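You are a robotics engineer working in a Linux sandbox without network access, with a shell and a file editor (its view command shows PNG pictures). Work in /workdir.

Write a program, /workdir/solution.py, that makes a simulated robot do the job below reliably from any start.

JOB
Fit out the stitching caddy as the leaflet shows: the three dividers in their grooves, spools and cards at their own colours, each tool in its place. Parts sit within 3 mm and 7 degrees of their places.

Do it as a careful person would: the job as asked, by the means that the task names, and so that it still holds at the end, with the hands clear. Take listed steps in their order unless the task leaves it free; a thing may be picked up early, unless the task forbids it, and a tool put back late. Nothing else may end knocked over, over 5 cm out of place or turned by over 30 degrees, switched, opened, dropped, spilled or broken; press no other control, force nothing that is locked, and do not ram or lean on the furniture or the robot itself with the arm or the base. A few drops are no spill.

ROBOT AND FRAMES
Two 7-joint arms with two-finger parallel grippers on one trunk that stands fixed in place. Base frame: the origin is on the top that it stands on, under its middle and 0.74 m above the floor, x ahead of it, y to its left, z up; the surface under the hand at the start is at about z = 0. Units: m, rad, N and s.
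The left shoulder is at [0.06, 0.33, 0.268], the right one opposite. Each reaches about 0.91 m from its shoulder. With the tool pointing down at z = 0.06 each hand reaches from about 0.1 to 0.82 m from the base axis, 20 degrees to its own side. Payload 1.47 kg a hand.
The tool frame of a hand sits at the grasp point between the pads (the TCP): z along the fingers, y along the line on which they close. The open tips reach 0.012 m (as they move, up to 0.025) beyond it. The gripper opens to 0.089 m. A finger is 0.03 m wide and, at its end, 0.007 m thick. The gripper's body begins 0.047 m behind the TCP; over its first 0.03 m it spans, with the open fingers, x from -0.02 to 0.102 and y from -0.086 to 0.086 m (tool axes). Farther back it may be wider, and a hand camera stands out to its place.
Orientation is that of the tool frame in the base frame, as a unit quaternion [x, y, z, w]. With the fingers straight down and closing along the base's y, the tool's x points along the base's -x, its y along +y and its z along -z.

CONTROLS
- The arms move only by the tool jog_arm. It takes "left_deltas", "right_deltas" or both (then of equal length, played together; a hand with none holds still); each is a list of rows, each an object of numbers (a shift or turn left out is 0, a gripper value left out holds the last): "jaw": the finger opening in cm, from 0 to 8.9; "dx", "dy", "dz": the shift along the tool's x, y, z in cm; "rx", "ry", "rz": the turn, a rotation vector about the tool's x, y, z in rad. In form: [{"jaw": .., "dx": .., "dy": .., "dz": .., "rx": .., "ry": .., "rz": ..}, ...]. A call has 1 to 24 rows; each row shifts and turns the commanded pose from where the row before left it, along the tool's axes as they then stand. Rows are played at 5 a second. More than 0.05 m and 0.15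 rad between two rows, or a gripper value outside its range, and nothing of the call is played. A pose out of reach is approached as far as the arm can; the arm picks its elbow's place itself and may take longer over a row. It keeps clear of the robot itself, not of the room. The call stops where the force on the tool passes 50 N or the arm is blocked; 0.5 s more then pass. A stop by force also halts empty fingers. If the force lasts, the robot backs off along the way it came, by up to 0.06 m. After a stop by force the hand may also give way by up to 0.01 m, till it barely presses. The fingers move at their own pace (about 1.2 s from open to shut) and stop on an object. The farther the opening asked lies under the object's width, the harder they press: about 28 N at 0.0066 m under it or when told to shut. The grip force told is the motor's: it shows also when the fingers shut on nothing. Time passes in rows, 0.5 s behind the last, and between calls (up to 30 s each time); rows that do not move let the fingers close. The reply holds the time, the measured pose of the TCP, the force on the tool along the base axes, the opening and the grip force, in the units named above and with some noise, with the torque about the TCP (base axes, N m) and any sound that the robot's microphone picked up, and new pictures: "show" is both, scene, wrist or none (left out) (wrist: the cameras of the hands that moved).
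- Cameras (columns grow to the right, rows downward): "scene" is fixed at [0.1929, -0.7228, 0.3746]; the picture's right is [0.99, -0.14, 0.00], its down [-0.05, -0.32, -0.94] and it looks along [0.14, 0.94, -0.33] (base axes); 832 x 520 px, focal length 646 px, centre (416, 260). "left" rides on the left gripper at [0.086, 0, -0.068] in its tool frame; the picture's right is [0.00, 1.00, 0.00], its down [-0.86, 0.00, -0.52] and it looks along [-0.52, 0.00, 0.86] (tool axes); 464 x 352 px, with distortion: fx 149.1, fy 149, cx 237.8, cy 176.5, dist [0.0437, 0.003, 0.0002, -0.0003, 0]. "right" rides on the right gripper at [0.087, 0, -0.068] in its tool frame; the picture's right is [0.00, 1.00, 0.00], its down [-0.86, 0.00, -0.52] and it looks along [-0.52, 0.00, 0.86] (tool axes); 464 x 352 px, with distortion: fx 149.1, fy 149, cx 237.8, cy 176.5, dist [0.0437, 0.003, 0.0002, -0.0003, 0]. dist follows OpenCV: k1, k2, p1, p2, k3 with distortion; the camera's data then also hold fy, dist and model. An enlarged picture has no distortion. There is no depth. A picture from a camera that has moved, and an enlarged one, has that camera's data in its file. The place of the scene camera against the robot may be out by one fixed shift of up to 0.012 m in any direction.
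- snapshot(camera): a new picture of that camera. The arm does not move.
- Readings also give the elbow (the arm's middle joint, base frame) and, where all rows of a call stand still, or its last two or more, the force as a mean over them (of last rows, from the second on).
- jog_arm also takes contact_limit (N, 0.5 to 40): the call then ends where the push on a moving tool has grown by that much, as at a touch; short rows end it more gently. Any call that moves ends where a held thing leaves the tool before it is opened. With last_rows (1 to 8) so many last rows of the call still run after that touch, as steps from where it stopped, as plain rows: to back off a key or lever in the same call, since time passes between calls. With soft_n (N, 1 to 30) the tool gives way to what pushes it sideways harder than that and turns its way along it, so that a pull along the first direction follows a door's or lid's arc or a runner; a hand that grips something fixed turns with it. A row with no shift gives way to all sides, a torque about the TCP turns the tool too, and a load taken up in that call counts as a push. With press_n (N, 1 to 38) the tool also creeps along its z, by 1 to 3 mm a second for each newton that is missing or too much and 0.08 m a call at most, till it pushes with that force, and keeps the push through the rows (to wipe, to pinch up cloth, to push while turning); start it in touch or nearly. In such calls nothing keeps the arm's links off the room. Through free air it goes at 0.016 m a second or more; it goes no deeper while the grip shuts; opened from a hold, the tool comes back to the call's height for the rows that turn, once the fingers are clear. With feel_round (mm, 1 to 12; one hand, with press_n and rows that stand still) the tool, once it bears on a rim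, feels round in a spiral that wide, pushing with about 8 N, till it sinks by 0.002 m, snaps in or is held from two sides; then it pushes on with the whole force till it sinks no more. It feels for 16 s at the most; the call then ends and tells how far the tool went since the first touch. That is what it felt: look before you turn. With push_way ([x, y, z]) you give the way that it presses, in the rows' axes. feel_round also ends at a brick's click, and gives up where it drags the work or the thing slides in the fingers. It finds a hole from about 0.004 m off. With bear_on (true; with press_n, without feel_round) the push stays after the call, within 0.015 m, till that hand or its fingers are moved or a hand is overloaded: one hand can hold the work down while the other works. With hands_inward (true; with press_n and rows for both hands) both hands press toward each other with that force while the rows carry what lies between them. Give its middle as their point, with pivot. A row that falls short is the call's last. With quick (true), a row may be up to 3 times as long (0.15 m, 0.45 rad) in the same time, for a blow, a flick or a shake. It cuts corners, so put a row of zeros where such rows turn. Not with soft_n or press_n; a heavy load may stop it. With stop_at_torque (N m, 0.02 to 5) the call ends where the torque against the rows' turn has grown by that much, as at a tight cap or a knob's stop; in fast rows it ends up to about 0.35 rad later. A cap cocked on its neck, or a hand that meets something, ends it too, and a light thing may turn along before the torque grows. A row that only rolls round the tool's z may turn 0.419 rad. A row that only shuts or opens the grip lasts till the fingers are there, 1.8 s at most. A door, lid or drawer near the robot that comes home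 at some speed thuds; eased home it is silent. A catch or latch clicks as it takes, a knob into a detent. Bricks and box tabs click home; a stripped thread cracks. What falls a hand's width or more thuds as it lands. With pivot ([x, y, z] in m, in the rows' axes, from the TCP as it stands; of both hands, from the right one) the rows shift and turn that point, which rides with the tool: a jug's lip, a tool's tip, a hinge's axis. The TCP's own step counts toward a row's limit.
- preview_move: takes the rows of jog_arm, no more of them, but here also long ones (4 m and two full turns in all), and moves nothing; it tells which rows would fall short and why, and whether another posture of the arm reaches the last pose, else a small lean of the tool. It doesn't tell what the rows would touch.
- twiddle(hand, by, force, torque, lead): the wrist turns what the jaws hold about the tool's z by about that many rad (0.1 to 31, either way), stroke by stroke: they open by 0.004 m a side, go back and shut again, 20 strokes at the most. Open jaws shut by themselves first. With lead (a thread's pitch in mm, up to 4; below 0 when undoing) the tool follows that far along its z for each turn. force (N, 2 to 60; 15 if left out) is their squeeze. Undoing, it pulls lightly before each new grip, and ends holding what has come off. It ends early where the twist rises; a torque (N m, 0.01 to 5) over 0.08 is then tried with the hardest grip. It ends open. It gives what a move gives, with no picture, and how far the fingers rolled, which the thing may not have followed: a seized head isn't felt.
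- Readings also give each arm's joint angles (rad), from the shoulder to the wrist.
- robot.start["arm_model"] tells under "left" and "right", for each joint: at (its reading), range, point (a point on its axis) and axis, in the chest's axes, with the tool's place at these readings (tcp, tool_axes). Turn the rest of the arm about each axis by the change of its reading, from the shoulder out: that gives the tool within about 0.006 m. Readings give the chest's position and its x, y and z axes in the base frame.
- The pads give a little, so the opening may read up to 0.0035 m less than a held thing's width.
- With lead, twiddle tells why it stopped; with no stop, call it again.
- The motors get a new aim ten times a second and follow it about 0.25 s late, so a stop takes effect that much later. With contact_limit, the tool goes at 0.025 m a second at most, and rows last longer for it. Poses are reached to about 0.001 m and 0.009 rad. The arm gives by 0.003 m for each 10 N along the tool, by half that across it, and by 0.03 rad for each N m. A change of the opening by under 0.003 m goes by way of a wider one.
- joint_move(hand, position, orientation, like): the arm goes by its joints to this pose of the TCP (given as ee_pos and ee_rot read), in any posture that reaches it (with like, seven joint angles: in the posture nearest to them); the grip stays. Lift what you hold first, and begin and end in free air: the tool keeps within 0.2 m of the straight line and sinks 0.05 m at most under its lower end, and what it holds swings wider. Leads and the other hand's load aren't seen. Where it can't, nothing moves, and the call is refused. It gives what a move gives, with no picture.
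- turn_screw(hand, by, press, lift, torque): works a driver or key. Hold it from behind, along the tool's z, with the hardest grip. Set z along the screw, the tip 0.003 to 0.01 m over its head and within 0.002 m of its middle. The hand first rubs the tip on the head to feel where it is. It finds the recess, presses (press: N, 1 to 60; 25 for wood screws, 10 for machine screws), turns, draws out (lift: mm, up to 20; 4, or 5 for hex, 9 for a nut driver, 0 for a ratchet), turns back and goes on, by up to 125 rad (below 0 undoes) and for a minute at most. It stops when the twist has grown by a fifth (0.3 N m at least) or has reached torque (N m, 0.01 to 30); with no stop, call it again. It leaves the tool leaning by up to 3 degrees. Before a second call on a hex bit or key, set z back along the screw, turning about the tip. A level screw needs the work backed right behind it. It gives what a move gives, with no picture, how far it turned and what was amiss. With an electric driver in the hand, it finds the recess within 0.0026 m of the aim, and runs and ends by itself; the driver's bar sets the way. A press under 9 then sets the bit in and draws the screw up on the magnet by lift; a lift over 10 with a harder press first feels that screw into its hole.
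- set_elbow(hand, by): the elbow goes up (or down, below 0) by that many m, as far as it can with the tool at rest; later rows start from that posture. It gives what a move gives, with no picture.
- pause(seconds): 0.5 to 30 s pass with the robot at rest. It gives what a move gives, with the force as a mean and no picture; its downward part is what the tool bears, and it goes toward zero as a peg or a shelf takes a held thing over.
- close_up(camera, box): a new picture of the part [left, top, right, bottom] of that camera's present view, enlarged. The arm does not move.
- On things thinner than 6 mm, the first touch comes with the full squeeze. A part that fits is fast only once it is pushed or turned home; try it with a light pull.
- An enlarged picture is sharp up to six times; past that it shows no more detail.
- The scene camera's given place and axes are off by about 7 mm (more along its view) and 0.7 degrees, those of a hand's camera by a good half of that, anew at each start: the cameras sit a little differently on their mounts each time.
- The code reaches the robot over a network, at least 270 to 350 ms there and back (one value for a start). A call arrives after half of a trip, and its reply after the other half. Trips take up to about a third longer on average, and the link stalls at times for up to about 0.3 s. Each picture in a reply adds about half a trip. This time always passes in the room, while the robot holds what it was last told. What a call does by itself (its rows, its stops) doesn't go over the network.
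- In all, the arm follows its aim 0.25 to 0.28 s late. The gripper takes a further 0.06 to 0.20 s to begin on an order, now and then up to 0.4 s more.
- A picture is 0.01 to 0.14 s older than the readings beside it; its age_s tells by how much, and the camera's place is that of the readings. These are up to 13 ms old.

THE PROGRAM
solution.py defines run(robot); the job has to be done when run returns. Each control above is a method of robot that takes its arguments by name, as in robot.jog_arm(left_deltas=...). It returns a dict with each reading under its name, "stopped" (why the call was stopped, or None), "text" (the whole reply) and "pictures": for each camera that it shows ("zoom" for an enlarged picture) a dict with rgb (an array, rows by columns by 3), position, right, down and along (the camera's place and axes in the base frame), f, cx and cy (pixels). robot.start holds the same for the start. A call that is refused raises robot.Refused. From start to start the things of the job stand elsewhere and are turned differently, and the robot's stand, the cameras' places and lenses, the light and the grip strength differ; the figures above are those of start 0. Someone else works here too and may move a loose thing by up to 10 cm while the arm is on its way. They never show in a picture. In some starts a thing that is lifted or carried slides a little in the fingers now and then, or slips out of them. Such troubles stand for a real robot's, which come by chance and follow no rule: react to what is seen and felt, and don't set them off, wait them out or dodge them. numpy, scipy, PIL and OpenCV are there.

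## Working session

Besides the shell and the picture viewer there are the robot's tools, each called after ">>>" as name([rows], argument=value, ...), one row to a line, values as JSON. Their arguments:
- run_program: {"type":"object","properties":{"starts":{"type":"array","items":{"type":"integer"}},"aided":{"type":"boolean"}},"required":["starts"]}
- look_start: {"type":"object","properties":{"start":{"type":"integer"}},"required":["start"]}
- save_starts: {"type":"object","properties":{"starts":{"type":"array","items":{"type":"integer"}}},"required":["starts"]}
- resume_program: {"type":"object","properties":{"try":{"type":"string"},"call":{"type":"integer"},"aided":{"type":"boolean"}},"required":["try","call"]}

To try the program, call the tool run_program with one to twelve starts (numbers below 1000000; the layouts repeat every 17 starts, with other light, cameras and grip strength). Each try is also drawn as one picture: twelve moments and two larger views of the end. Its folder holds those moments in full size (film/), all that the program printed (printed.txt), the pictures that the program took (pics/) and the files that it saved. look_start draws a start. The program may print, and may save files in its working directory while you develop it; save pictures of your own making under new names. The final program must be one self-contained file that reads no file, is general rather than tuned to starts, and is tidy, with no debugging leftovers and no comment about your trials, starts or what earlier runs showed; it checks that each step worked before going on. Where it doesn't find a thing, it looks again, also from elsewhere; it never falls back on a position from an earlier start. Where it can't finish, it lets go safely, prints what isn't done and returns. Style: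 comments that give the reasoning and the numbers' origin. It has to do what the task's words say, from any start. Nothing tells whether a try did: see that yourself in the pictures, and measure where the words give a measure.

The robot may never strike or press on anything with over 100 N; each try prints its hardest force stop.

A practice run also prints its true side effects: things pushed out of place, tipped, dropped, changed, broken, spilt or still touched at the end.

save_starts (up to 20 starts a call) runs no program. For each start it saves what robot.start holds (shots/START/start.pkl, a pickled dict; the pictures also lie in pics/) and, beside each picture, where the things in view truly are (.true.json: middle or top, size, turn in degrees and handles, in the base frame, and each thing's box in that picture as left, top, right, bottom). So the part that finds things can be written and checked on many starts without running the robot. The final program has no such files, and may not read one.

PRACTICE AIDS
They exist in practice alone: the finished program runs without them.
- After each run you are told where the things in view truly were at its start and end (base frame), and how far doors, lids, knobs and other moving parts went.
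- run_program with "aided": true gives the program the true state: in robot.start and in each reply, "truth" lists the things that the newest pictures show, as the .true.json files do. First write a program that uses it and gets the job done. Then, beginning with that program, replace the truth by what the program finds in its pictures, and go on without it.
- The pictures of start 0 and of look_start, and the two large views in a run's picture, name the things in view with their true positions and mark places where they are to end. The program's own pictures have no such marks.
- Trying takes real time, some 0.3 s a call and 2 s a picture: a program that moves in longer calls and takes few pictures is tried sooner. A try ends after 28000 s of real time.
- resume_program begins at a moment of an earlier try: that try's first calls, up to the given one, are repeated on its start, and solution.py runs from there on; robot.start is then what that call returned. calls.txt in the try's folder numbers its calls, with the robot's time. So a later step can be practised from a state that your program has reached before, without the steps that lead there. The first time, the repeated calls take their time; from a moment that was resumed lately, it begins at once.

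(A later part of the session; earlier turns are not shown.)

```bash
cd /workdir; cat src/60_hand.py src/75_grips.py
```

```text
# ---------------------------------------------------------------------------
# An arm with its gripper and camera.
# ---------------------------------------------------------------------------

class Setback(Exception):
    """A step did not come out as it should."""


class Impasse(Setback):
    """To try again at once would not help."""


DOWN = np.diag([1.0, -1.0, -1.0])


def pointing_down(position, heading, lean=0.0):
    """A tool pose. heading is the side that the camera is on; a lean above 0 raises the camera."""
    return pose(position, turn(UP * heading) @ DOWN @ turn([0, lean, 0]))


def heading_of(tool):
    return math.atan2(tool[1, 0] + tool[0, 1], tool[0, 0] - tool[1, 1])


def backed(tool, distance):
    return tool @ pose((0, 0, -distance))


def at_height(tool, height):
    return shifted(tool, UP * max(height - tool[2, 3], 0))


def between(a, b, share):
    return pose(a[:3, 3] + share * (b[:3, 3] - a[:3, 3]), a[:3, :3] @ turn(share * rotation_of(inverse(a) @ b)))


def in_steps(poses, step, turn_step):
    """The way through these poses in short steps, without the first pose."""
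    steps = []
    for a, b in zip(poses, poses[1:]):
        count = math.ceil(max(*np.divide(gap(a, b), (step, turn_step)), 1e-3))
        steps += [between(a, b, (k + 1) / count) for k in range(count)]
    return steps


def gap(a, b):
    """The distance and the angle between two poses."""
    return np.linalg.norm(a[:3, 3] - b[:3, 3]), np.linalg.norm(rotation_of(inverse(a) @ b))


class Hand:
    def __init__(self, robot, side):
        self.robot, self.side = robot, side
        self.sign = 1 if side == "left" else -1
        self.shoulder = np.array([0.06, 0.33 * self.sign])
        # The hands start over the work, and a wall may stand a metre to the side of that.
        self.farthest = 0.8 + self.sign * np.mean([robot.start[f"{name}_ee_pos"][1] for name in ("left", "right")])
        self.lens = robot.start["pictures"][side]
        self.camera = Body(where=np.eye(4))    # how the camera sits off its told place
        self.reading = robot.start
        self.trim = np.eye(4)                  # from the tool's reading to its pose by the camera's place
        self.aim = self.tool_reading           # the commanded pose, from which the next row counts
        self.arrived, self.parked = True, False
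        self.part = self.grip = None           # what it holds, and by which grip
        self.in_hand = None                    # that part's pose in the tool frame

    # -- readings

    def read(self, name):
        return self.reading[f"{self.side}_{name}"]

    @property
    def tool_reading(self):
        return pose(self.read("ee_pos"), Rotation.from_quat(self.read("ee_rot")).as_matrix())

    @property
    def tool(self):
        return self.tool_reading @ self.trim

    def note(self, reply, aim):
        """After a long move the arm may rest 5 mm off its commanded pose. After a stop, or where
        it fell short, the pose that it has reached is the commanded one."""
        self.reading, self.parked = reply, False
        slack = 0.002 if "out of reach" in reply["text"] else 0.007
        self.arrived = not reply["stopped"] and np.less(gap(aim, self.tool_reading), (slack, 0.04)).all()
        self.aim = aim if self.arrived else self.tool_reading
        if self.part:
            self.part.pose = self.tool @ self.in_hand
            if "left the tool" in (reply["stopped"] or "") or self.read("opening") < 0.4 * self.grip.width:
                self.part.lost, self.part = True, None
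                raise Setback("it slipped out of the fingers")

    # -- ways

    def polar(self, tool):
        """Bearing and distance from the shoulder, and the heading against that bearing. The last
        wrist joint follows that heading and cannot pass half a turn."""
        offset = tool[:2, 3] - self.shoulder
        bearing = math.atan2(offset[1], offset[0])
        return np.array([bearing, np.linalg.norm(offset), wrap(heading_of(tool) - bearing)])

    def route(self, start, end):
        """Poses from start to end round the shoulder, so that the arm need not fold or unwind."""
        a, b = self.polar(start), self.polar(end)
        unturned = [upright(0, 0, -heading_of(tool)) @ tool for tool in (start, end)]
        count = min(5, 1 + int(max(abs(b[0] - a[0]) / 0.35, abs(b[2] - a[2]) / 1.2)))
        poses = []
        for share in np.arange(1, count + 1) / count:
            bearing, distance, heading = a + share * (b - a)
            step = upright(0, 0, bearing + heading) @ between(*unturned, share)
            step[:2, 3] = self.shoulder + distance * np.array([math.cos(bearing), math.sin(bearing)])
            poses.append(step)
        return poses

    def strain(self, tool):
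        """How awkward a tool pose is for this arm. The wrist, 0.25 m behind the TCP, can be
        from 0.2 m (the elbow fully folded) to 0.71 m from the shoulder's axis. Fingers, wrist
        and camera may be refused within 0.21 m of the other shoulder's axis."""
        _, distance, heading = self.polar(backed(tool, 0.25))
        outermost = carry(tool, [(0, 0, 0), (0, 0, -0.25), (0.1, 0, -0.08)])
        room = np.linalg.norm(outermost[:, :2] - self.shoulder * (1, -1), axis=1).min()
        if not 0.205 < distance < 0.715 or abs(heading) > 2.8 or room < 0.15:
            return math.inf
        excess = np.maximum([(0.28 - distance) / 0.08, (distance - 0.55) / 0.12, (0.26 - room) / 0.05], 0)
        return excess @ excess + (heading / 2.4) ** 4

    def steps(self, poses, step, turn_step):
        """The way through these tool poses in short steps, as the readings will tell them."""
        return in_steps([self.aim] + [tool @ inverse(self.trim) for tool in poses], step, turn_step)

    def rows(self, steps, **extra):
        changes = [inverse(a) @ b for a, b in zip([self.aim] + steps, steps)]
        numbers = [map(float, [*(change[:3, 3] * 100), *rotation_of(change)]) for change in changes]
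        return {f"{self.side}_deltas": [dict(zip(("dx", "dy", "dz", "rx", "ry", "rz"), row), **extra)
                                        for row in numbers]}

    def reaches(self, poses):
        try:
            reply = self.robot.preview_move(**self.rows(self.steps(poses, 2.0, 3.0)))
        except self.robot.Refused:
            return False
        return "fall short" not in reply["text"]

    # -- moves

    def jog(self, steps, **options):
        self.note(self.robot.jog_arm(**self.rows(steps), **options), steps[-1])
        return self.arrived

    def move(self, *poses, touch=None, step=0.003):
        """Go through these poses; False if the arm did not get there. With touch (N), slowly and
        by feel. Two rows at rest end each call, so that the readings are those of a settled arm."""
        if touch:
            steps, options = self.steps(poses, step, 0.03), {"contact_limit": touch}
        else:
            steps, options = self.steps(poses, *((0.02, 0.09) if self.part else (0.04, 0.14))), {}
        return all(self.jog(call + call[-1:] * 2, **options) for call in batches(steps, 22))

    def press_through(self, poses, force):
        """Go through these poses while the tool creeps down with this force."""
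        down = -self.tool[2, :3]
        self.jog([tool @ inverse(self.trim) for tool in poses], press_n=force, push_way=down.tolist())
        self.aim = self.tool_reading

    def swing(self, tool):
        """Go by the joints, high over the table, into the plain posture with the elbow up."""
        bearing, _, heading = self.polar(tool)
        target = tool @ inverse(self.trim)
        try:
            self.note(self.robot.joint_move(
                hand=self.side, position=target[:3, 3].tolist(),
                orientation=Rotation.from_matrix(target[:3, :3]).as_quat().tolist(),
                like=[float(-self.sign * bearing), -0.3, 0.0, 2.2, 0.0, 1.1, float(self.sign * heading)]), target)
        except self.robot.Refused:
            return False
        return not self.reading["stopped"]

    def rise(self, height):
        for _ in range(2):    # the first move after a slip is stopped at once
            if self.tool[2, 3] < height - 0.004:
                self.move(at_height(self.tool, height))

    def station(self, bearing, distance, height):
        outermost = math.asin(min((self.farthest - abs(self.shoulder[1])) / distance, 1))
        bearing = self.sign * min(self.sign * bearing, outermost)
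        spot = self.shoulder + distance * np.array([math.cos(bearing), math.sin(bearing)])
        return pointing_down((*spot, height), bearing)

    def park(self):
        if not self.parked:
            self.rise(0.22)
            self.parked = self.swing(self.station(self.sign * 0.95, 0.33, 0.33))

    def set_jaw(self, opening):
        jaw = float(np.clip(opening, 0, WIDE_OPEN) * 100)
        self.note(self.robot.jog_arm(**self.rows([self.aim], jaw=jaw)), self.aim)

    def close_on(self, part, grip):
        """Take hold of a part that stands between the open fingers; False if it is not there."""
        self.set_jaw(grip.width - 0.012)    # so far under its width the fingers press with their full force
        if not max(0.5 * grip.width, grip.width - 0.005) < self.read("opening") < grip.width + 0.002:
            self.set_jaw(grip.width + grip.gap)
            return False
        # The pads centre and square the part; along them it stays as it stood.
        offset = inverse(self.tool) @ part.pose @ grip.tool
        self.in_hand = nudge([offset[0, 3], 0, offset[2, 3], 0, rotation_of(offset)[1], 0]) @ inverse(grip.tool)
        self.part, self.grip = part, grip
        return True

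    def release(self, gap):
        """The opening pads can fling a light part along, so at first they only just let go of it."""
        self.part = None
        self.set_jaw(self.grip.width + 0.001)
        self.set_jaw(self.grip.width + gap)

    # -- pictures

    def zoom(self, box):
        picture = self.robot.close_up(camera=self.side, box=[int(round(b)) for b in box])["pictures"]["zoom"]
        view = View(picture, self.camera)
        tool = view.told @ inverse(CAMERA_SEAT)
        view.fingers = Body(gripper_shape(round(self.read("opening") / MM), False), tool)
        self.trim = inverse(self.tool_reading) @ tool
        if self.part:
            self.part.pose = tool @ self.in_hand
        return view

    def look(self, points):
        """An enlarged picture that takes in these points, as far as the camera sees them."""
        lens = self.lens
        size = np.array(lens["rgb"].shape[1::-1])
        local = carry(inverse(self.tool @ CAMERA_SEAT @ self.camera.pose), points)
        flat = local[:, :2] / np.maximum(local[:, 2:], 0.02)
        square = (flat ** 2).sum(1, keepdims=True)
        pixels = flat * (1 + lens["dist"][0] * square + lens["dist"][1] * square ** 2) * lens["f"]
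        pixels = np.clip(pixels + (lens["cx"], lens["cy"]), 0, size)
        # Past six times an enlargement shows no more.
        half = size / 2 * np.clip((np.ptp(pixels, axis=0) / size).max(), 1 / 6, 0.8)
        middle = np.clip((pixels.min(0) + pixels.max(0)) / 2, half, size - half)
        return self.zoom([*(middle - half), *(middle + half)])

    def look_all_round(self):
        """Four pictures that cover the view down to the palm."""
        return [self.zoom([x, y, x + 200, y + 152]) for x in (38, 238) for y in (0, 140)]


def box_round(centre, half):
    return centre + np.array(list(itertools.product(SIDES, repeat=3))) * half


# ---------------------------------------------------------------------------
# Ways to hold a part.
# ---------------------------------------------------------------------------

BITE = 0.008          # the pads reach this far past the point at which they hold
JAW_TO_TAKE = 0.011   # opening beyond a part's width on the way in
JAW_TO_LEAVE = 0.007  # when letting go in the caddy, and to take a part where room is short

# tool: the tool's pose in the part's frame. The pads close on width, from width + gap.
Grip = collections.namedtuple("Grip", "tool width gap cost")


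def grips_at(tool, width, bites, cost, tightest=False):
    """The grips with the fingertips this far past a point, with the usual opening and narrower ones."""
    gaps = [(JAW_TO_TAKE, 0), (JAW_TO_LEAVE, 1.5)] + [(0.003, 4)] * tightest
    return [Grip(backed(tool, tip_depth(width) - bite), width, gap, cost + 200 * (BITE - bite) + narrow)
            for bite in bites for gap, narrow in gaps]


def top_grips(part):
    """The grips with which a part can be set into the caddy: from above, leaning a little if need be."""
    grips = []
    for lean, along in itertools.product((0, -0.3, 0.3, -0.55, 0.55), (0, -0.022, 0.022)):
        if along == 0 or part.shape.size > 0.1:
            # A leaning finger's corner would reach down to a card's floss.
            hold = part.hold + (0.015 * abs(math.sin(lean)) if part.period else 0)
            grips += grips_at(pointing_down((along, 0, hold), 0, lean), part.width, [BITE], 70 * abs(along))
    # A shallow grip is the last choice, for a part that stands next to something nearly as high.
    return grips + [grip._replace(tool=backed(grip.tool, 0.004), cost=grip.cost + 6) for grip in grips]


def side_grips(part, leans=np.arange(-12, 12) * math.pi / 12):
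    """Grips round the waist of a turned part. A turn of the hand about the line of the pads then
    stands the part up. Where the hand comes aslant, only a corner of each pad need reach the
    waist, which keeps that corner off the table."""
    grips = []
    for lean in leans:
        bites = (BITE, 0.003, 0, -0.003, -0.006)[:3 + round(2 * abs(math.cos(lean)) - 0.4)]
        grips += grips_at(pointing_down(part.shape.middle, 0, lean), part.width, bites, 0)
    return grips


def facing(point, lengthwise, lean):
    """A tool pose that comes at the face of a flat part, with its x along one of the edges."""
    return pose(point, np.stack([lengthwise, np.cross((0, 1, 0), lengthwise), (0, 1, 0)], 1) @ turn([0, lean, 0]))


def edge_grips(part):
    """Grips on two edges of a flat part that leave its top free: on a card's sides, or on the top
    and the foot of a divider near its end. The part is thin, so the bites are finely stepped."""
    half = part.shape.corners[:, 0].max()
    if part.reversible:
        width, lengthwise, points = 2 * half, UP, [(0, 0, z) for z in (0.023, 0.008)]
    else:
        width, lengthwise = 0.028, np.array([1, 0, 0])
        points = [(s * (half - inset), 0, 0.014) for s in SIDES for inset in (0.017, 0.03)]
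    grips = []
    for point, way, lean in itertools.product(points, SIDES, (0, -0.3, 0.3)):
        bites = [0.004, 0.002, 0.0013, 0.0005] + [-0.002] * (lean != 0)
        grips += grips_at(facing(point, way * lengthwise, lean), width, bites, 3 * abs(lean))
    return grips


def holds_on(part):
    """Tool poses, with the widths there, at which the pads can close on a part: across each of its
    axes, from all sides, and at each centimetre of it."""
    x, y, z = np.eye(3)
    if part.name == "handle divider":    # a finger fits through its hole, under the bar
        yield from ((facing((0, -0.003, 0.0685), s * x, lean), 0.0141) for s in SIDES for lean in (0, -0.4, 0.4))
    # On the edges of a flat part the hand may also lean sideways, away from a wall.
    edgeways = [unit(axis + lean * y) for axis in (x, z, -z) for lean in (0, -0.2, 0.2)]
    for across, angle in itertools.product([y, *(edgeways if part.period else (z, -z))], np.arange(16) * math.pi / 8):
        along = turn(across * angle) @ unit(np.cross(across, np.roll(across.round(), 1)))
        frame = pose(part.shape.middle, np.stack([np.cross(across, along), across, along], 1))
        points = carry(inverse(frame), part.shape.cloud)
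        for offset in np.unique(np.round(points[:, 0] / 0.009)) * 0.009:
            inner, outer = (points[np.abs(points[:, 0] - offset) < half] for half in (0.011, 0.016))
            low, high = outer[:, 1].min(), outer[:, 1].max()
            # Both pads have to meet the widest place with more than their edge, and within their length.
            met = max(inner[np.abs(inner[:, 1] - side) < 0.3 * MM, 2].min(initial=1) for side in (low, high))
            if met - outer[:, 2].min() < 0.025 and high - low < WIDE_OPEN - JAW_TO_TAKE:
                yield frame @ pose((offset, (low + high) / 2, met)), high - low


def makeshift_grips(part):
    """Any grip that will get a part out of a tight spot. Those of one hold come as a list, from roomy
    to barely enough."""
    for tool, width in holds_on(part):
        grips = grips_at(tool, width, (BITE, 0.0045, 0.003), 40 * math.dist(tool[:3, 3], part.shape.middle), True)
        gripper = gripper_shape(round((width + JAW_TO_TAKE) / MM))
        if gripper.distance(carry(inverse(grips[0].tool), part.shape.cloud)).min() > MM:
            yield grips


def fingers_behind(part, spot, way):
    """Tool poses and openings that put one finger just behind a part, to push that spot of it this
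    way. With the hand open, the other finger can stand beyond a wall."""
    frame = pose(spot * (1, 1, 0), np.stack([way, np.cross(UP, way), UP], 1))
    x, y, z = carry(inverse(frame), part.cloud).T
    for aside, quarter, (opening, finger) in itertools.product((0, -0.01, 0.01), range(4), ((0, 0), (0.06, -1), (0.06, 1))):
        tool = pointing_down((0, 0, tip_depth(opening)), quarter * math.pi / 2)
        band = np.abs(y - aside) < (0.016 if quarter % 2 else 0.008)
        if band.any() and (quarter % 2 == 0 or finger * tool[0, 1] >= 0):
            rear = band & (x < x[band].min() + 0.003)
            for tip in np.median(z[rear]) - np.array([0.006, 0.003, 0.001]):
                # Across its width the finger reaches 15 mm; across its thickness 7 mm, and higher up 13.
                reach = np.where(z > tip + 0.01, 0.013, 0.007) if quarter % 2 else 0.015
                behind = (x - reach)[band & (z > tip - MM)].min() - 1.5 * MM
                centre = finger * tool[:3, 1] * (opening / 2 + 0.0035 * (quarter % 2 == 0))
                yield frame @ shifted(tool, np.array([behind, aside, tip]) - centre), opening
```

```bash
cd /workdir; cat src/70_scene.py
```

```text
# ---------------------------------------------------------------------------
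# What is where, and where there is room for a hand.
# ---------------------------------------------------------------------------

# Where the hands look down from, as (hand, x, y, heading): from the front first, and if
# something is still missing, from the other side and farther out.
SURVEYS = [
    [("right", 0.39, -0.25, 0), ("left", 0.39, 0.25, 0), ("left", 0.39, 0.5, 0), ("right", 0.39, 0.0, 0)],
    [("left", 0.3, 0.68, 2.6), ("right", 0.3, -0.1, 2.6), ("right", 0.3, -0.68, -2.6), ("left", 0.3, 0.1, -2.6)],
    [("left", 0.3, 0.62, 0.3), ("right", 0.3, 0.05, 0.6), ("right", 0.3, -0.5, -0.3), ("left", 0.3, 0.1, -0.6)],
]
SURVEY_HEIGHT = 0.31
FARTHEST_VIEW = 0.48  # the leaflets lean back from about this far ahead


class Scene:
    def __init__(self, robot):
        self.hands = {side: Hand(robot, side) for side in ("left", "right")}
        self.caddy = Thing("caddy", caddy_shape(), "purple", 2 * math.pi)
        self.divider_rack = Thing("divider rack", rack_shape(321, 68, 8.8, "birch"), "birch", math.pi)
        self.card_rack = Thing("card rack", rack_shape(124, 72, 10, "pine"), "pine", math.pi)
        # The post between the arms: its foot and bracket, and the pole above them.
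        self.post = Thing("post", Shape().box((-65, 58), (-46, 46), (0, 125), "black")
                          .box((-40, 0), (-20, 20), (125, 450), "black"), None, 0)
        self.post.pose, self.post.lost = np.eye(4), False
        self.leaflets = []
        self.parts = parts_in_order()
        self.free_air = np.zeros((100, 200, 30), bool)    # in cubes of 1 cm

    def known(self, *but):
        things = [self.caddy, self.divider_rack, self.card_rack, self.post, *self.leaflets, *self.parts]
        return [thing for thing in things if not thing.lost and thing not in but]

    def other(self, hand):
        return self.hands["right" if hand.side == "left" else "left"]

    def seat(self, part):
        return self.caddy.pose @ part.seat

    def update_seated(self):
        for part in self.parts:
            if part.seated:
                part.pose = self.seat(part)

    # -- going to look

    def get_ready(self, hand, towards):
        """Bring a hand over that side of the table, with the other one out of the way."""
        self.other(hand).park()
        hand.rise(0.2)
        if not hand.part:
            hand.swing(hand.station(np.clip(hand.polar(towards)[0], -1.3, 1.3), 0.36, 0.26))

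    def circle(self, hand, centre):
        """Take a hand to places round a point, from which its camera looks at it aslant."""
        self.get_ready(hand, pose(centre))
        bearing = hand.polar(pose(centre))[0]
        for side, height in ((-1.3, 0.18), (0, 0.2), (1.3, 0.18), (0.6, 0.28), (-0.6, 0.28)):
            tool = pointing_down((*centre[:2], height), bearing + side) @ pose((0.01, 0, 0))
            offset = tool[:2, 3] - hand.shoulder
            tool[:2, 3] = hand.shoulder + unit(offset) * np.clip(np.linalg.norm(offset), 0.23, 0.58)
            tool[0, 3] = min(tool[0, 3], FARTHEST_VIEW)
            way = hand.route(hand.tool, tool)
            if self.crowding(way, WIDE_OPEN, hand.part).max() < math.inf and hand.reaches(way) and hand.move(*way):
                yield

    def views_of(self, centre, half=None):
        """Pictures of a point from three sides: of a box of that half size, or of all in view."""
        hands = sorted(self.hands.values(), key=lambda hand: hand.polar(pose(centre))[1])
        views = []
        for hand in [hand for hand in hands if hand.part] or hands:
            for _ in itertools.islice(self.circle(hand, centre), 3):
                if not hand.part and hand.read("opening") < WIDE_OPEN - 0.003:
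                    hand.set_jaw(WIDE_OPEN)
                views += hand.look_all_round() if half is None else [hand.look(box_round(centre, half))]
            if len(views) > 1:
                break
        return views

    def survey(self, stations):
        views = []
        for hand in self.hands.values():
            hand.rise(0.25)
            if not hand.part:
                hand.set_jaw(WIDE_OPEN)
        for side, x, y, heading in stations:
            hand = self.hands[side]
            tool = pointing_down((x, hand.sign * min(hand.sign * y, hand.farthest), SURVEY_HEIGHT), heading)
            if gap(self.other(hand).tool, tool)[0] < 0.3:
                self.other(hand).park()
            if hand.swing(tool):
                views += hand.look_all_round()
        return views

    # -- the first look

    def within_reach(self, spots):
        near_caddy = self.caddy.lost or np.linalg.norm(spots - self.caddy.pose[:2, 3], axis=1) < 0.55
        return (spots[:, 0] > -0.04) & (spots[:, 0] < 0.66) & near_caddy

    def locate(self, thing, views, least):
        """Find a thing that stands on the table. With less than this merit, its pose is only a hint."""
        poses, others = standing_poses(views, thing, self.within_reach), self.known(thing, self.post)
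        if found := max(likeliest(views, thing, poses, others, 4), key=merit_of, default=None):
            found = assess(views, thing, found.pose, doubts_of(thing, found.pose, 0.004), others, tries=4)
            thing.pose, thing.lost = found.pose, found.merit < least
        return not thing.lost

    def take_stock(self):
        """Find the caddy, set the cameras right on it, and find all else."""
        views = []
        for stations in SURVEYS:
            views += self.survey(stations)
            for hand in self.hands.values():
                hand.camera.table = table_tone([view for view in views if view.camera is hand.camera] or views)
            if self.locate(self.caddy, views, 0.06):
                break
        else:
            raise Impasse("the caddy is nowhere to be seen")
        for hand in sorted(self.hands.values(), key=lambda hand: hand.polar(self.caddy.pose)[1]):
            self.calibrate(hand, views)
        self.locate_leaflets(views)
        self.locate(self.card_rack, views, 0.3)
        if self.locate(self.divider_rack, views, 0.3):
            self.locate_dividers(views)
        for part in self.parts:
            if part.key != "oak":
                self.locate(part, views, 0.12)
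            part.home = part.pose
        self.map_free_air(views)

    def locate_leaflets(self, views):
        """The leaflets of this job and of the next stand along the back and face the robot. Each
        covers an oblong that shows as paper in some picture, and as table in none."""
        grid = np.moveaxis(np.mgrid[0.38:0.68:0.005, -1:1:0.005, :1][..., 0], 0, -1)
        paper, bare = (np.max([view.at(view.likeness(colour), grid) for view in views], 0) for colour in ("paper", "table"))
        oblong = np.pad(np.ones((16, 84)), ((3, 0), (3, 3)), constant_values=-1) / (16 * 84)
        match = cv2.filter2D(paper * (1 - bare) - bare, -1, oblong, anchor=(45, 3), borderType=cv2.BORDER_CONSTANT)
        while match.max() > 0.2:
            leaflet = Thing("leaflet", leaflet_shape(), "paper", 2 * math.pi)
            leaflet.pose, leaflet.lost = pose(grid.reshape(-1, 3)[match.argmax()]), False
            match[np.abs(grid[..., 1] - leaflet.pose[1, 3]) < leaflet.shape.size] = 0
            fit(views, [leaflet], {leaflet: doubts_of(leaflet, leaflet.pose, 0.008)}, (5, 5, 4, 3, 2, 1), self.known())
            self.leaflets.append(leaflet)

    def locate_dividers(self, views):
        """Oak on birch shows no colour difference to speak of, so the dividers are looked for in
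        the rack's slots: two short ones along one side, the long one along the other."""
        rack = self.divider_rack
        dividers = [part for part in self.parts if part.key == "oak"]
        views = [view for view in views if view.project(rack.cloud)[1].any()]
        trials = []
        for way_round in (0, math.pi):
            for part, slot in zip(dividers, ((-0.083, -0.023), (0.083, -0.023), (0, 0.023))):
                part.pose = rack.pose @ upright(0, 0, way_round) @ upright(*slot)
            share = fit(views, dividers, {part: doubts_of(part, part.pose, MM) for part in dividers}, (1.5, 1), [rack])
            trials.append((share, [part.pose for part in dividers]))
        for part, where in zip(dividers, max(trials, key=lambda trial: trial[0])[1]):
            part.pose, part.lost = where, False

    def calibrate(self, hand, survey):
        """Find how a camera sits on its mount: the caddy has to stand in one and the same place
        from whichever side the hand looks at it."""
        caddy = self.caddy
        views, seen = [], []
        for _ in self.circle(hand, caddy.middle):
            view = hand.look(carry(caddy.pose, caddy.shape.corners))
            trial = Body(caddy.shape, caddy.pose)
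            if lock_on([view], trial, (0.007, 0.007, 0.007, 0.012, 0.012, 0.03), tries=12) > 0.72:
                views.append(view)
                seen.append(inverse(view.pose) @ trial.pose)
            if len(views) == 3:
                break

        def misfit(x):
            corners = carry(caddy.pose @ upright(*x[6:]), caddy.shape.corners[:8])
            gaps = [carry(view.told @ nudge(x[:6]) @ where, caddy.shape.corners[:8]) - corners
                    for view, where in zip(views, seen)]
            return np.concatenate([np.ravel(gaps), 0.03 * x])

        x = least_squares(misfit, np.zeros(9)).x
        hand.camera.pose, caddy.pose = nudge(x[:6]), caddy.pose @ upright(*x[6:])
        # Views from one spot cannot tell a turn of the camera from one of the caddy; the survey's can.
        views += [view for view in survey if view.camera is hand.camera and view.project(caddy.middle)[1]]
        doubts = {caddy: doubts_of(caddy, caddy.pose, 0.003), hand.camera: [0.005] * 3 + [0.01] * 3}
        return fit(views, [caddy], doubts, (3, 2, 1.5, 1, 1, 0.7))

    # -- seeing things in their places

    def see_caddy(self, views, doubt):
        """Fit the caddy to these pictures; False if it is not there."""
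        caddy, before = self.caddy, self.caddy.pose
        caddy.lost = lock_on(views, caddy, doubts_of(caddy, before, doubt), self.known(caddy)) < 0.55
        if caddy.lost:
            caddy.pose = before
        self.update_seated()
        return not caddy.lost

    def views_of_caddy(self):
        return self.views_of(self.caddy.middle, np.ptp(self.caddy.cloud, axis=0) / 2 + 0.01)

    def in_place(self, part):
        """The job allows 3 mm and 7 degrees. A card that leans by more than 3 degrees sinks on
        till it lies against its slot, at just over 7."""
        seat = self.seat(part)
        angle = min(gap(seat, part.pose @ spin)[1] if part.period else tilt_of(part.pose @ spin) for spin in part.alike)
        return (math.dist(part.middle, carry(seat, part.shape.middle)) < 0.003
                and math.degrees(angle) < (4 if part.period else 7))

    def in_holder(self, part, views, where):
        """What these pictures make of the guess that a part stands in a slot or on a peg at this pose.
        A card may lean to either side of its slot."""
        leans = (0, -0.11, 0.11) if part.period and part.reversible else (0,)
        return max((assess(views, part, where @ nudge([0, 0, 0, lean, 0, 0]), part.snug, self.known(part), tries=3)
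                    for lean in leans), key=share_of)

    def sits(self, part, views):
        """Whether these pictures show a part in its place."""
        found = self.in_holder(part, views, self.seat(part))
        part.pose = found.pose
        part.seated = found.share > 0.62 and self.in_place(part)
        part.lost = not part.seated
        return part.seated

    # -- looking for what has fallen or was moved

    def find_caddy(self):
        """Look closely where the caddy stood, and then wherever a survey shows it."""
        surveys = iter(SURVEYS)
        while not self.see_caddy(self.views_of_caddy(), 0.008):
            if not any(self.locate(self.caddy, self.survey(stations), 0.04) for stations in surveys):
                raise Impasse("the caddy is nowhere to be seen")
            self.update_seated()

    def find_again(self, part):
        """Look round where a part was last seen, then into the caddy, and then all over the table."""
        centres = [thing.middle for thing in (part, self.caddy) if thing.pose is not None]
        looks = itertools.chain(map(self.views_of, centres), map(self.survey, SURVEYS))
        if not any(self.pin_down(part, views) for views in looks):
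            raise Impasse("it is nowhere to be seen")

    def findings(self, part, views, allowed):
        """Where these pictures may show a part, the likeliest first."""
        if not views:
            return []
        others = self.known(part, self.post)
        for view in views:
            view.expect(others)
        found = likeliest(views, part, fallen_poses(views, part, allowed, Relief(others)), others, 6)
        found += likeliest(views, part, standing_poses(views, part, allowed), others, 2)
        for rough in sorted(found, key=merit_of)[-2:]:
            if max(map(share_of, found)) < GOOD_FIT:
                found.append(assess(views, part, rough.pose, doubts_of(part, rough.pose, 0.003), others, tries=6))
        # It may have dropped into its place, or back into the slot that it came from.
        # Against a holder of its own colour, only its edges show.
        for where in (self.seat(part), part.home):
            if where is not None and allowed(where[None, :2, 3])[0]:
                merit, share, where = self.in_holder(part, views, where)
                found.append(Finding(max(merit, 0.35 * (share - 0.5)), share, where))
        return sorted(found, key=merit_of, reverse=True)

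    def pin_down(self, part, views):
        """Go to the likeliest spots in these pictures, till a close look shows the part."""
        reach, tried = part.shape.size / 2 + 0.015, []
        for rough in self.findings(part, views, self.within_reach):
            centre = carry(rough.pose, part.shape.middle)
            # Where the table was not seen bare, a poor fit is most likely a picture on the leaflet.
            likely = rough.merit > 0.03 and (rough.share > 0.7 or not self.unseen(centre))
            if likely and len(tried) < 3 and all(math.dist(centre, spot) > 0.03 for spot in tried):
                tried.append(centre)
                close = self.views_of(centre, (reach, reach, 0.02))
                for found in self.findings(part, close, lambda spots: np.linalg.norm(spots - centre[:2], axis=1) < reach):
                    if found.merit > 0.06 and found.share + found.merit > 0.75:
                        part.pose, part.lost = found.pose, False
                        return True
        return False

    # -- room

    AIR_CORNER = np.array([-0.2, -1.0, 0.002])

    def map_free_air(self, views):
        """Air is free where some sight runs on through it to the bare table or to a known thing."""
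        points = self.AIR_CORNER + np.moveaxis(np.indices(self.free_air.shape), 0, -1) * 0.01
        for view in views:
            mask = (view.likeness("table") > 0.35).astype(np.uint8)
            for thing in self.known(self.post, *self.leaflets):
                pixels = view.project(carry(thing.pose, thing.shape.corners))[0]
                cv2.fillConvexPoly(mask, cv2.convexHull(pixels.round().astype(np.int32)), 1)
            mask = cv2.morphologyEx(mask, cv2.MORPH_CLOSE, np.ones((7, 7), np.uint8)) * view.depth > 0
            self.free_air |= view.at(mask, points)

    def unseen(self, points):
        """Which points were not seen to be in free air: the leaflets and the things of other jobs
        may be there."""
        cubes = np.clip(np.round((points - self.AIR_CORNER) / 0.01), 0, np.subtract(self.free_air.shape, 1))
        return ~self.free_air[tuple(np.moveaxis(cubes.astype(int), -1, 0))]

    def crowding(self, tools, opening, part, width=math.inf):
        """For each tool pose at a part: 0 with room to spare, more where it is tight, and infinity
        where the hand would touch something else, or pinch it as the pads close to this width."""
        gripper = gripper_shape(round(opening / MM))
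        cloud = np.vstack([thing.cloud for thing in self.known(part)]).T.astype(np.float32, order="C")
        low, high = gripper.corners.min(0)[:, None] - 0.008, gripper.corners.max(0)[:, None] + 0.008
        costs = []
        for tool in tools:
            room = 0.0
            if carry(tool, gripper.corners)[:, 2].min() > MM:
                into = inverse(tool).astype(np.float32)
                points = into[:3, :3] @ cloud + into[:3, 3:]
                x, y, z = points = points[:, ((points > low) & (points < high)).all(0)]
                pinched = (abs(x) < 0.015) & (width - 0.004 < 2 * abs(y)) & (2 * abs(y) < opening) & (z < tip_depth(opening))
                room = 0.0 if pinched.any() else float(gripper.distance(points.T).min(initial=1))
            costs.append(4 * max(1 - room / 0.008, 0) ** 2 if room > MM else math.inf)
        probes = gripper.corners[gripper.corners[:, 2] > -0.12]
        return costs + 0.25 * self.unseen(np.array([carry(tool, probes) for tool in tools])).sum(1)

    def slides(self, part):
        """The straight ways along which a part can slide into more room, or one end of a divider can
        swing there, as (gain, spot on the part, shift). The gain is in the mean distance to what
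        stands higher than the underside."""
        others, whole = self.known(part), part.cloud[::len(part.cloud) // 150]
        relief, cloud = Relief(others), np.vstack([thing.cloud for thing in others])
        walls = cKDTree(cloud[cloud[:, 2] > whole[:, 2].min() + 0.004, :2])
        longest = part.pose[:3, 0 if part.shape.size > 0.1 else 2]
        yaws = np.add.outer((math.atan2(longest[1], longest[0]), yaw_of(self.caddy.pose)), np.arange(8) * math.pi / 4)
        trials = [(whole, yaw, 0.2) for yaw in yaws.ravel()]
        if part.shape.size > 0.1:
            ends = [whole[s * (whole - part.middle) @ longest > part.shape.size / 2 - 0.035] for s in SIDES]
            trials += [(end, yaw, 0.03) for end in ends for yaw in yaws[0, 2::4]]
        result = []
        for points, yaw, farthest in trials:
            shifts = np.outer(np.arange(0, farthest, 0.004), upright(0, 0, yaw)[:3, 0])
            swept = points + shifts[:, None]
            # What it touches at the start does not count against it.
            caught = ((relief.at(relief.index(swept)) > swept[..., 2] + 0.003) | self.unseen(swept * (1, 1, 0))).sum(1)
            free = np.logical_and.accumulate(caught <= caught[0] + 4)
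            room = np.minimum(walls.query(swept[free][..., :2])[0], 0.025).mean(1)
            best = (room - 0.01 * np.linalg.norm(shifts[free], axis=1)).argmax()
            result.append((room[best] - room[0], (points.min(0) + points.max(0)) / 2, shifts[best]))
        return [slide for slide in result if slide[0] > 0.2 * MM]

    def free_places(self, part, attitude, away):
        """Poses for a part over the bare table, tipped as in that pose, at a few roomy spots that both
        hands reach and that are at least so far away. They lie 5 mm high: it does no harm if a
        leaning finger lands a little before the part."""
        origin = [*carry(attitude, part.shape.middle)[:2], carry(attitude, part.shape.corners)[:, 2].min() - 0.005]
        centred = shifted(attitude, np.negative(origin))
        grid = np.array([(x, self.caddy.pose[1, 3] + y, 0.002)
                         for x in np.arange(0.05, 0.6, 0.01) for y in np.arange(-0.5, 0.5, 0.01)])
        taken = cKDTree(np.vstack([grid[self.unseen(grid)]] + [thing.cloud for thing in self.known(part)])[:, :2])
        room = taken.query(grid[:, :2])[0]
        awkward = sum(np.minimum(np.abs(np.linalg.norm(grid[:, :2] - hand.shoulder, axis=1) - 0.45) / 0.25, 1) ** 2
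                      for hand in self.hands.values())
        merit = np.minimum(room, 0.08) / 0.02 - awkward
        merit[np.linalg.norm(grid - part.middle, axis=1) < away] = -np.inf
        places = []
        for _ in range(5):
            spot = grid[merit.argmax()]
            merit[np.linalg.norm(grid - spot, axis=1) < 0.08] = -np.inf
            for yaw in np.arange(12) * math.pi / 6:
                where = upright(*spot[:2], yaw) @ centred
                if taken.query(carry(where, part.shape.cloud[::8])[:, :2])[0].min() > 0.015:
                    places.append(where)
        return places
```

```bash
cd /workdir; sed -n 1,250p src/80_job.py
```

```text
# ---------------------------------------------------------------------------
# The job: part by part, take it, carry it over, set it in, and check it.
# ---------------------------------------------------------------------------

TRAVEL = 0.135        # with the TCP this high the fingertips pass 25 mm over the fitted caddy
CLEARANCE = 0.014     # a carried part passes this high over other things
HOVER = 0.003         # a part is lined up with its foot this far over its holder
STEEPEST = 1.1        # the farthest that the tool may lean from straight down (rad)

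# The part stands at start, which is its pose or one that looks alike; place is a tool pose.
Plan = collections.namedtuple("Plan", "cost hand grip start place")


class Job:
    def __init__(self, robot):
        self.scene = Scene(robot)
        self.chance = np.random.default_rng(0)
        self.tried = set()
        self.unrest = 0       # after setbacks, chance has this much say in the choice of hand and grip

    # -- planning

    def ends(self, part, grip, wheres, gap):
        """For each hand: the poses of a part among these at which it can have that grip, as
        (cost, pose), the easiest first."""
        hands = self.scene.hands.values()
        wheres = [where for where in wheres if where[2] @ grip.tool[:, 2] < -math.cos(STEEPEST)]
        tools = [where @ grip.tool for where in wheres]
        costs = self.scene.crowding(tools, grip.width + gap, part, grip.width) if tools else []
        result = {hand: [] for hand in hands}
        for hand, (where, tool, cost) in itertools.product(hands, zip(wheres, tools, costs)):
            if cost < math.inf and hand.strain(tool) < math.inf:
                result[hand].append((cost + hand.strain(tool) + 2 * (math.pi - tilt_of(tool)), where))
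        return {hand: sorted(ends, key=lambda end: end[0]) for hand, ends in result.items()}

    def plans(self, part, grips, targets, hands=None):
        """The ways to take a part with one of these grips and bring it into one of these poses."""
        starts, result = [part.pose @ turned for turned in part.alike], []
        for grip in sorted(grips, key=lambda grip: grip.cost):
            if grip.cost > min((plan.cost for plan in result), default=math.inf) + 1:
                break
            picks = self.ends(part, grip, starts, grip.gap)
            places = self.ends(part, grip, targets, min(grip.gap, JAW_TO_LEAVE)) if any(picks.values()) else picks
            for hand in hands or picks:
                whim = self.chance.uniform(0, self.unrest)
                for (pick_cost, start), (place_cost, end) in itertools.product(picks[hand][:6], places[hand][:4]):
                    turning = abs(hand.polar(start @ grip.tool)[2] - hand.polar(end @ grip.tool)[2])
                    cost = grip.cost + pick_cost + place_cost + 0.1 * turning + whim
                    result.append(Plan(cost, hand, grip, start, end @ grip.tool))
        return result

    def first_in_reach(self, part, plans):
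        """The easiest plan whose way the arm can really go."""
        plans = sorted(plans, key=lambda plan: plan.cost)
        for hand in dict.fromkeys(plan.hand for plan in plans):
            self.scene.get_ready(hand, part.pose)
            refused = []
            for plan in plans:
                pick = plan.start @ plan.grip.tool
                if plan.hand is not hand or len(refused) > 15 or any(
                        np.less(gap(tool, bad), (0.01, 0.2)).all() for tool in (pick, plan.place) for bad in refused):
                    continue
                over_pick, over_place = at_height(pick, TRAVEL + 0.02), at_height(plan.place, TRAVEL + 0.02)
                way = hand.route(hand.tool, over_pick) + [pick]
                if not hand.reaches(way):
                    refused.append(pick)
                elif not hand.reaches(way + [over_pick] + hand.route(over_pick, over_place) + [plan.place]):
                    refused.append(plan.place)
                else:
                    return plan
        return None

    def seats(self, part):
        return [self.scene.seat(part) @ turned for turned in part.alike]

    def meeting(self, part, giver):
        """The poses in which a flat part is handed over: in the air between the arms, its top
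        leaning by 45 degrees to the hand that takes it."""
        where = pose((0.33, 0, 0.18), turn([giver.sign * math.pi / 4, 0, 0]))
        return [where @ upright(0, 0, yaw) for yaw in (0, math.pi)]

    def handy_places(self, part, tilt, grips, hands):
        """Free places for a part that is tipped by this angle, where one of these hands can take
        it again with one of these grips."""
        places = self.scene.free_places(part, part.tipped(tilt), away=0.05 * (tilt != 0))
        ends = [end for grip in grips for hand, ends in self.ends(part, grip, places, grip.gap).items()
                if hand in hands for end in ends]
        easy = {id(where): where for cost, where in ends if cost < min(end[0] for end in ends) + 1.5}
        return [where @ upright(0, 0, yaw) for where in easy.values() for yaw in (0, math.pi)]

    def options(self, part):
        """Plans, and what to do at their end, from the shortest way to the longest: straight to the
        part's place; from hand to hand; upright on to the table, to be taken anew; or at least out
        into the open, lying as one of those ways needs it."""
        scene, tops, seats = self.scene, top_grips(part), self.seats(part)
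        yield self.plans(part, tops, seats), self.set_in
        setters = [hand for hand, ends in self.ends(part, tops[0], seats, JAW_TO_LEAVE).items() if ends]
        if part.period:
            grips, givers = edge_grips(part), [scene.other(hand) for hand in setters]
            yield [plan for giver in givers
                   for plan in self.plans(part, grips, self.meeting(part, giver), [giver])], self.hand_over
            lying = -math.pi / 2, [grip for grip in grips if grip.cost < 1], givers
        else:
            grips = side_grips(part)
            lying = math.pi / 2, side_grips(part, [math.pi / 3])[::2], scene.hands.values()
        for rest in ((0, tops[:1], setters), lying):
            yield self.plans(part, tops + grips, self.handy_places(part, *rest)), self.set_down
        starts = part.pose @ part.alike
        grips = [grip for family in makeshift_grips(part)
                 if any(self.ends(part, family[-1], starts, family[-1].gap).values()) for grip in family]
        yield self.plans(part, grips, starts), self.put_aside

    def pushes(self, part):
        """The ways to push a part into more room, the best first, as (hand, opening, start, end)."""
        scene, result = self.scene, []
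        for gain, spot, shift in scene.slides(part):
            for start, opening in fingers_behind(part, spot, unit(shift)):
                hand = min(scene.hands.values(), key=lambda hand: hand.strain(start))
                cost = hand.strain(start) + scene.crowding([start], opening, None)[0]
                if cost < math.inf:
                    way = in_steps([start, shifted(start, shift)], 0.004, 1)
                    clear = np.logical_and.accumulate(scene.crowding(way, opening, part) < math.inf).sum()
                    if clear > 1:
                        cost += self.chance.uniform(0, self.unrest) - 4 * math.log(gain * clear / len(way))
                        result.append((cost, hand, opening, start, way[clear - 1]))
        return [push[1:] for push in sorted(result, key=lambda push: push[0])]

    def choose(self, part):
        for plans, finish in self.options(part):
            if plan := self.first_in_reach(part, plans):
                return plan, finish
        return None, None

    def place_for(self, hand, targets):
        """The easiest tool pose in reach that brings the held part into one of these poses."""
        for _, where in self.ends(hand.part, hand.grip, targets, JAW_TO_LEAVE)[hand][:12]:
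            place = where @ hand.grip.tool
            if hand.reaches(hand.route(hand.tool, at_height(place, TRAVEL + 0.02)) + [place]):
                return place
        raise Setback("the hand cannot bring it there")

    # -- taking

    def pick(self, hand, part, grip):
        hand.set_jaw(grip.width + grip.gap)
        # A hand's camera lies in the plane of a flat part that it takes, so it looks from aside first.
        asides = [at_height(part.pose @ grip.tool @ pose((0, y, -0.08)), TRAVEL) for y in (-0.05, 0.05, 0)]
        costs = self.scene.crowding(asides, grip.width + grip.gap, part) + (0, 0, 5)
        ways = [hand.route(hand.tool, asides[k]) for k in np.argsort(costs + [hand.strain(tool) for tool in asides])]
        self.carefully(hand, *next(filter(hand.reaches, ways), ways[0]))
        views = [hand.look(box_round(part.middle, np.ptp(part.cloud, axis=0) / 2 + 0.015))]
        self.confirm(part, views)
        near = backed(part.pose @ grip.tool, self.depth_in(part, grip) + 0.012)
        self.carefully(hand, at_height(near, hand.tool[2, 3]))
        self.carefully(hand, near, touch=8)
        views.append(hand.look(box_round(part.middle, np.ptp(part.cloud, axis=0) / 2 + 0.01)))
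        self.confirm(part, views)
        lean = math.atan2(part.pose[2, 1], part.pose[2, 2])
        if part.period and 0.05 < abs(lean) < 0.16:
            # Lifted as it leans, it would jam in its slot. The fingers come down square and right it.
            hand.set_jaw(grip.width + grip.gap + 2 * part.hold * abs(lean))
            part.pose = part.pose @ nudge([0, 0, 0, -lean, 0, 0])
        self.grasp(hand, part, grip)

    @staticmethod
    def depth_in(part, grip):
        """How far the fingers have to go back along the tool to be clear of the part."""
        points = carry(inverse(grip.tool), part.shape.cloud)
        return tip_depth(grip.width) - points[np.abs(points[:, 0]) < 0.02, 2].min()

    def confirm(self, part, views):
        """Fit a part to all these pictures. The last one tells whether it is still there."""
        holders = [Body(gripper_shape(round(hand.read("opening") / MM)), hand.tool)
                   for hand in self.scene.hands.values() if hand.part]
        others = self.scene.known(part) + holders
        lock_on(views, part, doubts_of(part, part.pose, 0.003), others)
        if edges_met(views[-1:], part, others) < 0.5:
            part.lost = True
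            raise Setback("it is not where it was")

    def grasp(self, hand, part, grip):
        target, start = part.pose @ grip.tool, hand.tool
        arrived = hand.move(backed(target, -carry(inverse(target), start[:3, 3])[2]), target, touch=3)
        if arrived and part.period and grip.width > part.width:
            # A thin edge is easily missed, so the fingertips go on till they feel what it lies on.
            hand.move(backed(target, -0.003), touch=2, step=0.001)
        # A touch just before the end is the table, under a part that lies flat.
        if carry(inverse(target), hand.tool[:3, 3])[2] < -0.0025 or not hand.close_on(part, grip):
            hand.move(start)
            part.lost = True
            raise Setback("the fingers did not get hold of it")

    def push_free(self, part):
        """Push a part that no hand can take, so that it lies otherwise."""
        for hand, opening, start, end in self.pushes(part)[:20]:
            self.scene.get_ready(hand, start)
            way = hand.route(hand.tool, at_height(start, TRAVEL))
            if hand.reaches(way + [start, end]):
                hand.set_jaw(opening)
                self.carefully(hand, *way)
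                part.lost = self.scene.caddy.lost = True    # the caddy may give way as well
                if hand.move(start, touch=3) and hand.move(end, touch=4):
                    part.pose = shifted(part.pose, end[:3, 3] - start[:3, 3])
                hand.move(between(hand.tool, at_height(start, hand.tool[2, 3]), 0.1), at_height(hand.tool, TRAVEL), touch=8)
                return
        raise Impasse("no hand can take it where it is")

    # -- carrying

    def carefully(self, hand, *poses, touch=None):
        if not hand.move(*poses, touch=touch):
            raise Setback("the hand did not get through")

    def carry_over(self, hand, place):
        """Lift the part and bring it over a place, just clear of all on the way: should it slip,
        it does not fall far. Where the table was not seen, something 5 cm high may stand."""
        part, scene = hand.part, self.scene
        tools = np.array([hand.tool] + in_steps([hand.tool] + hand.route(hand.tool, place), 0.019, 0.085))
        load = np.vstack([carry(hand.in_hand, part.shape.cloud[::5]), gripper_shape(round(hand.grip.width / MM)).corners])
        swept = np.array([carry(tool, load) for tool in tools])
        relief = Relief(scene.known(part, scene.post), margin=0.016)
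        ground = np.maximum(relief.at(relief.index(swept)), 0.05 * scene.unseen(swept * (1, 1, 0)))
        needed = maximum_filter(tools[:, 2, 3] + (ground - swept[..., 2]).max(1) + CLEARANCE, 3)
        # Once up and once down: it does not dip between two high things.
        heights = np.minimum(np.maximum.accumulate(needed), np.maximum.accumulate(needed[::-1])[::-1])
        # By feel till it is out of its slot, or off whatever it lay against.
        self.carefully(hand, shifted(hand.tool, UP * CLEARANCE), touch=12)
        self.carefully(hand, *map(at_height, tools, heights))

    def hand_over(self, giver, place):
        """Pass a flat part that is held by its edges to the other hand, which takes it by its top."""
        part, taker = giver.part, self.scene.other(giver)
        grip = top_grips(part)[0]
        self.carry_over(giver, place)
        taker.swing(taker.station(0, 0.3, 0.3))
        part.pose = min((part.pose @ upright(0, 0, yaw) for yaw in (0, math.pi)),
                        key=lambda where: taker.strain(where @ grip.tool))
        self.pick(taker, part, grip._replace(gap=2 * grip.gap))
        giver.release(JAW_TO_TAKE)
        giver.move(backed(giver.tool, 0.1))
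        giver.park()
        self.set_in(taker, self.place_for(taker, self.seats(part)))

    def set_down(self, hand, place):
        """Put the held part on the table and leave it to settle."""
        part = hand.part
        self.carry_over(hand, place)
        hand.move(shifted(place, -UP * 0.015), touch=3)
```

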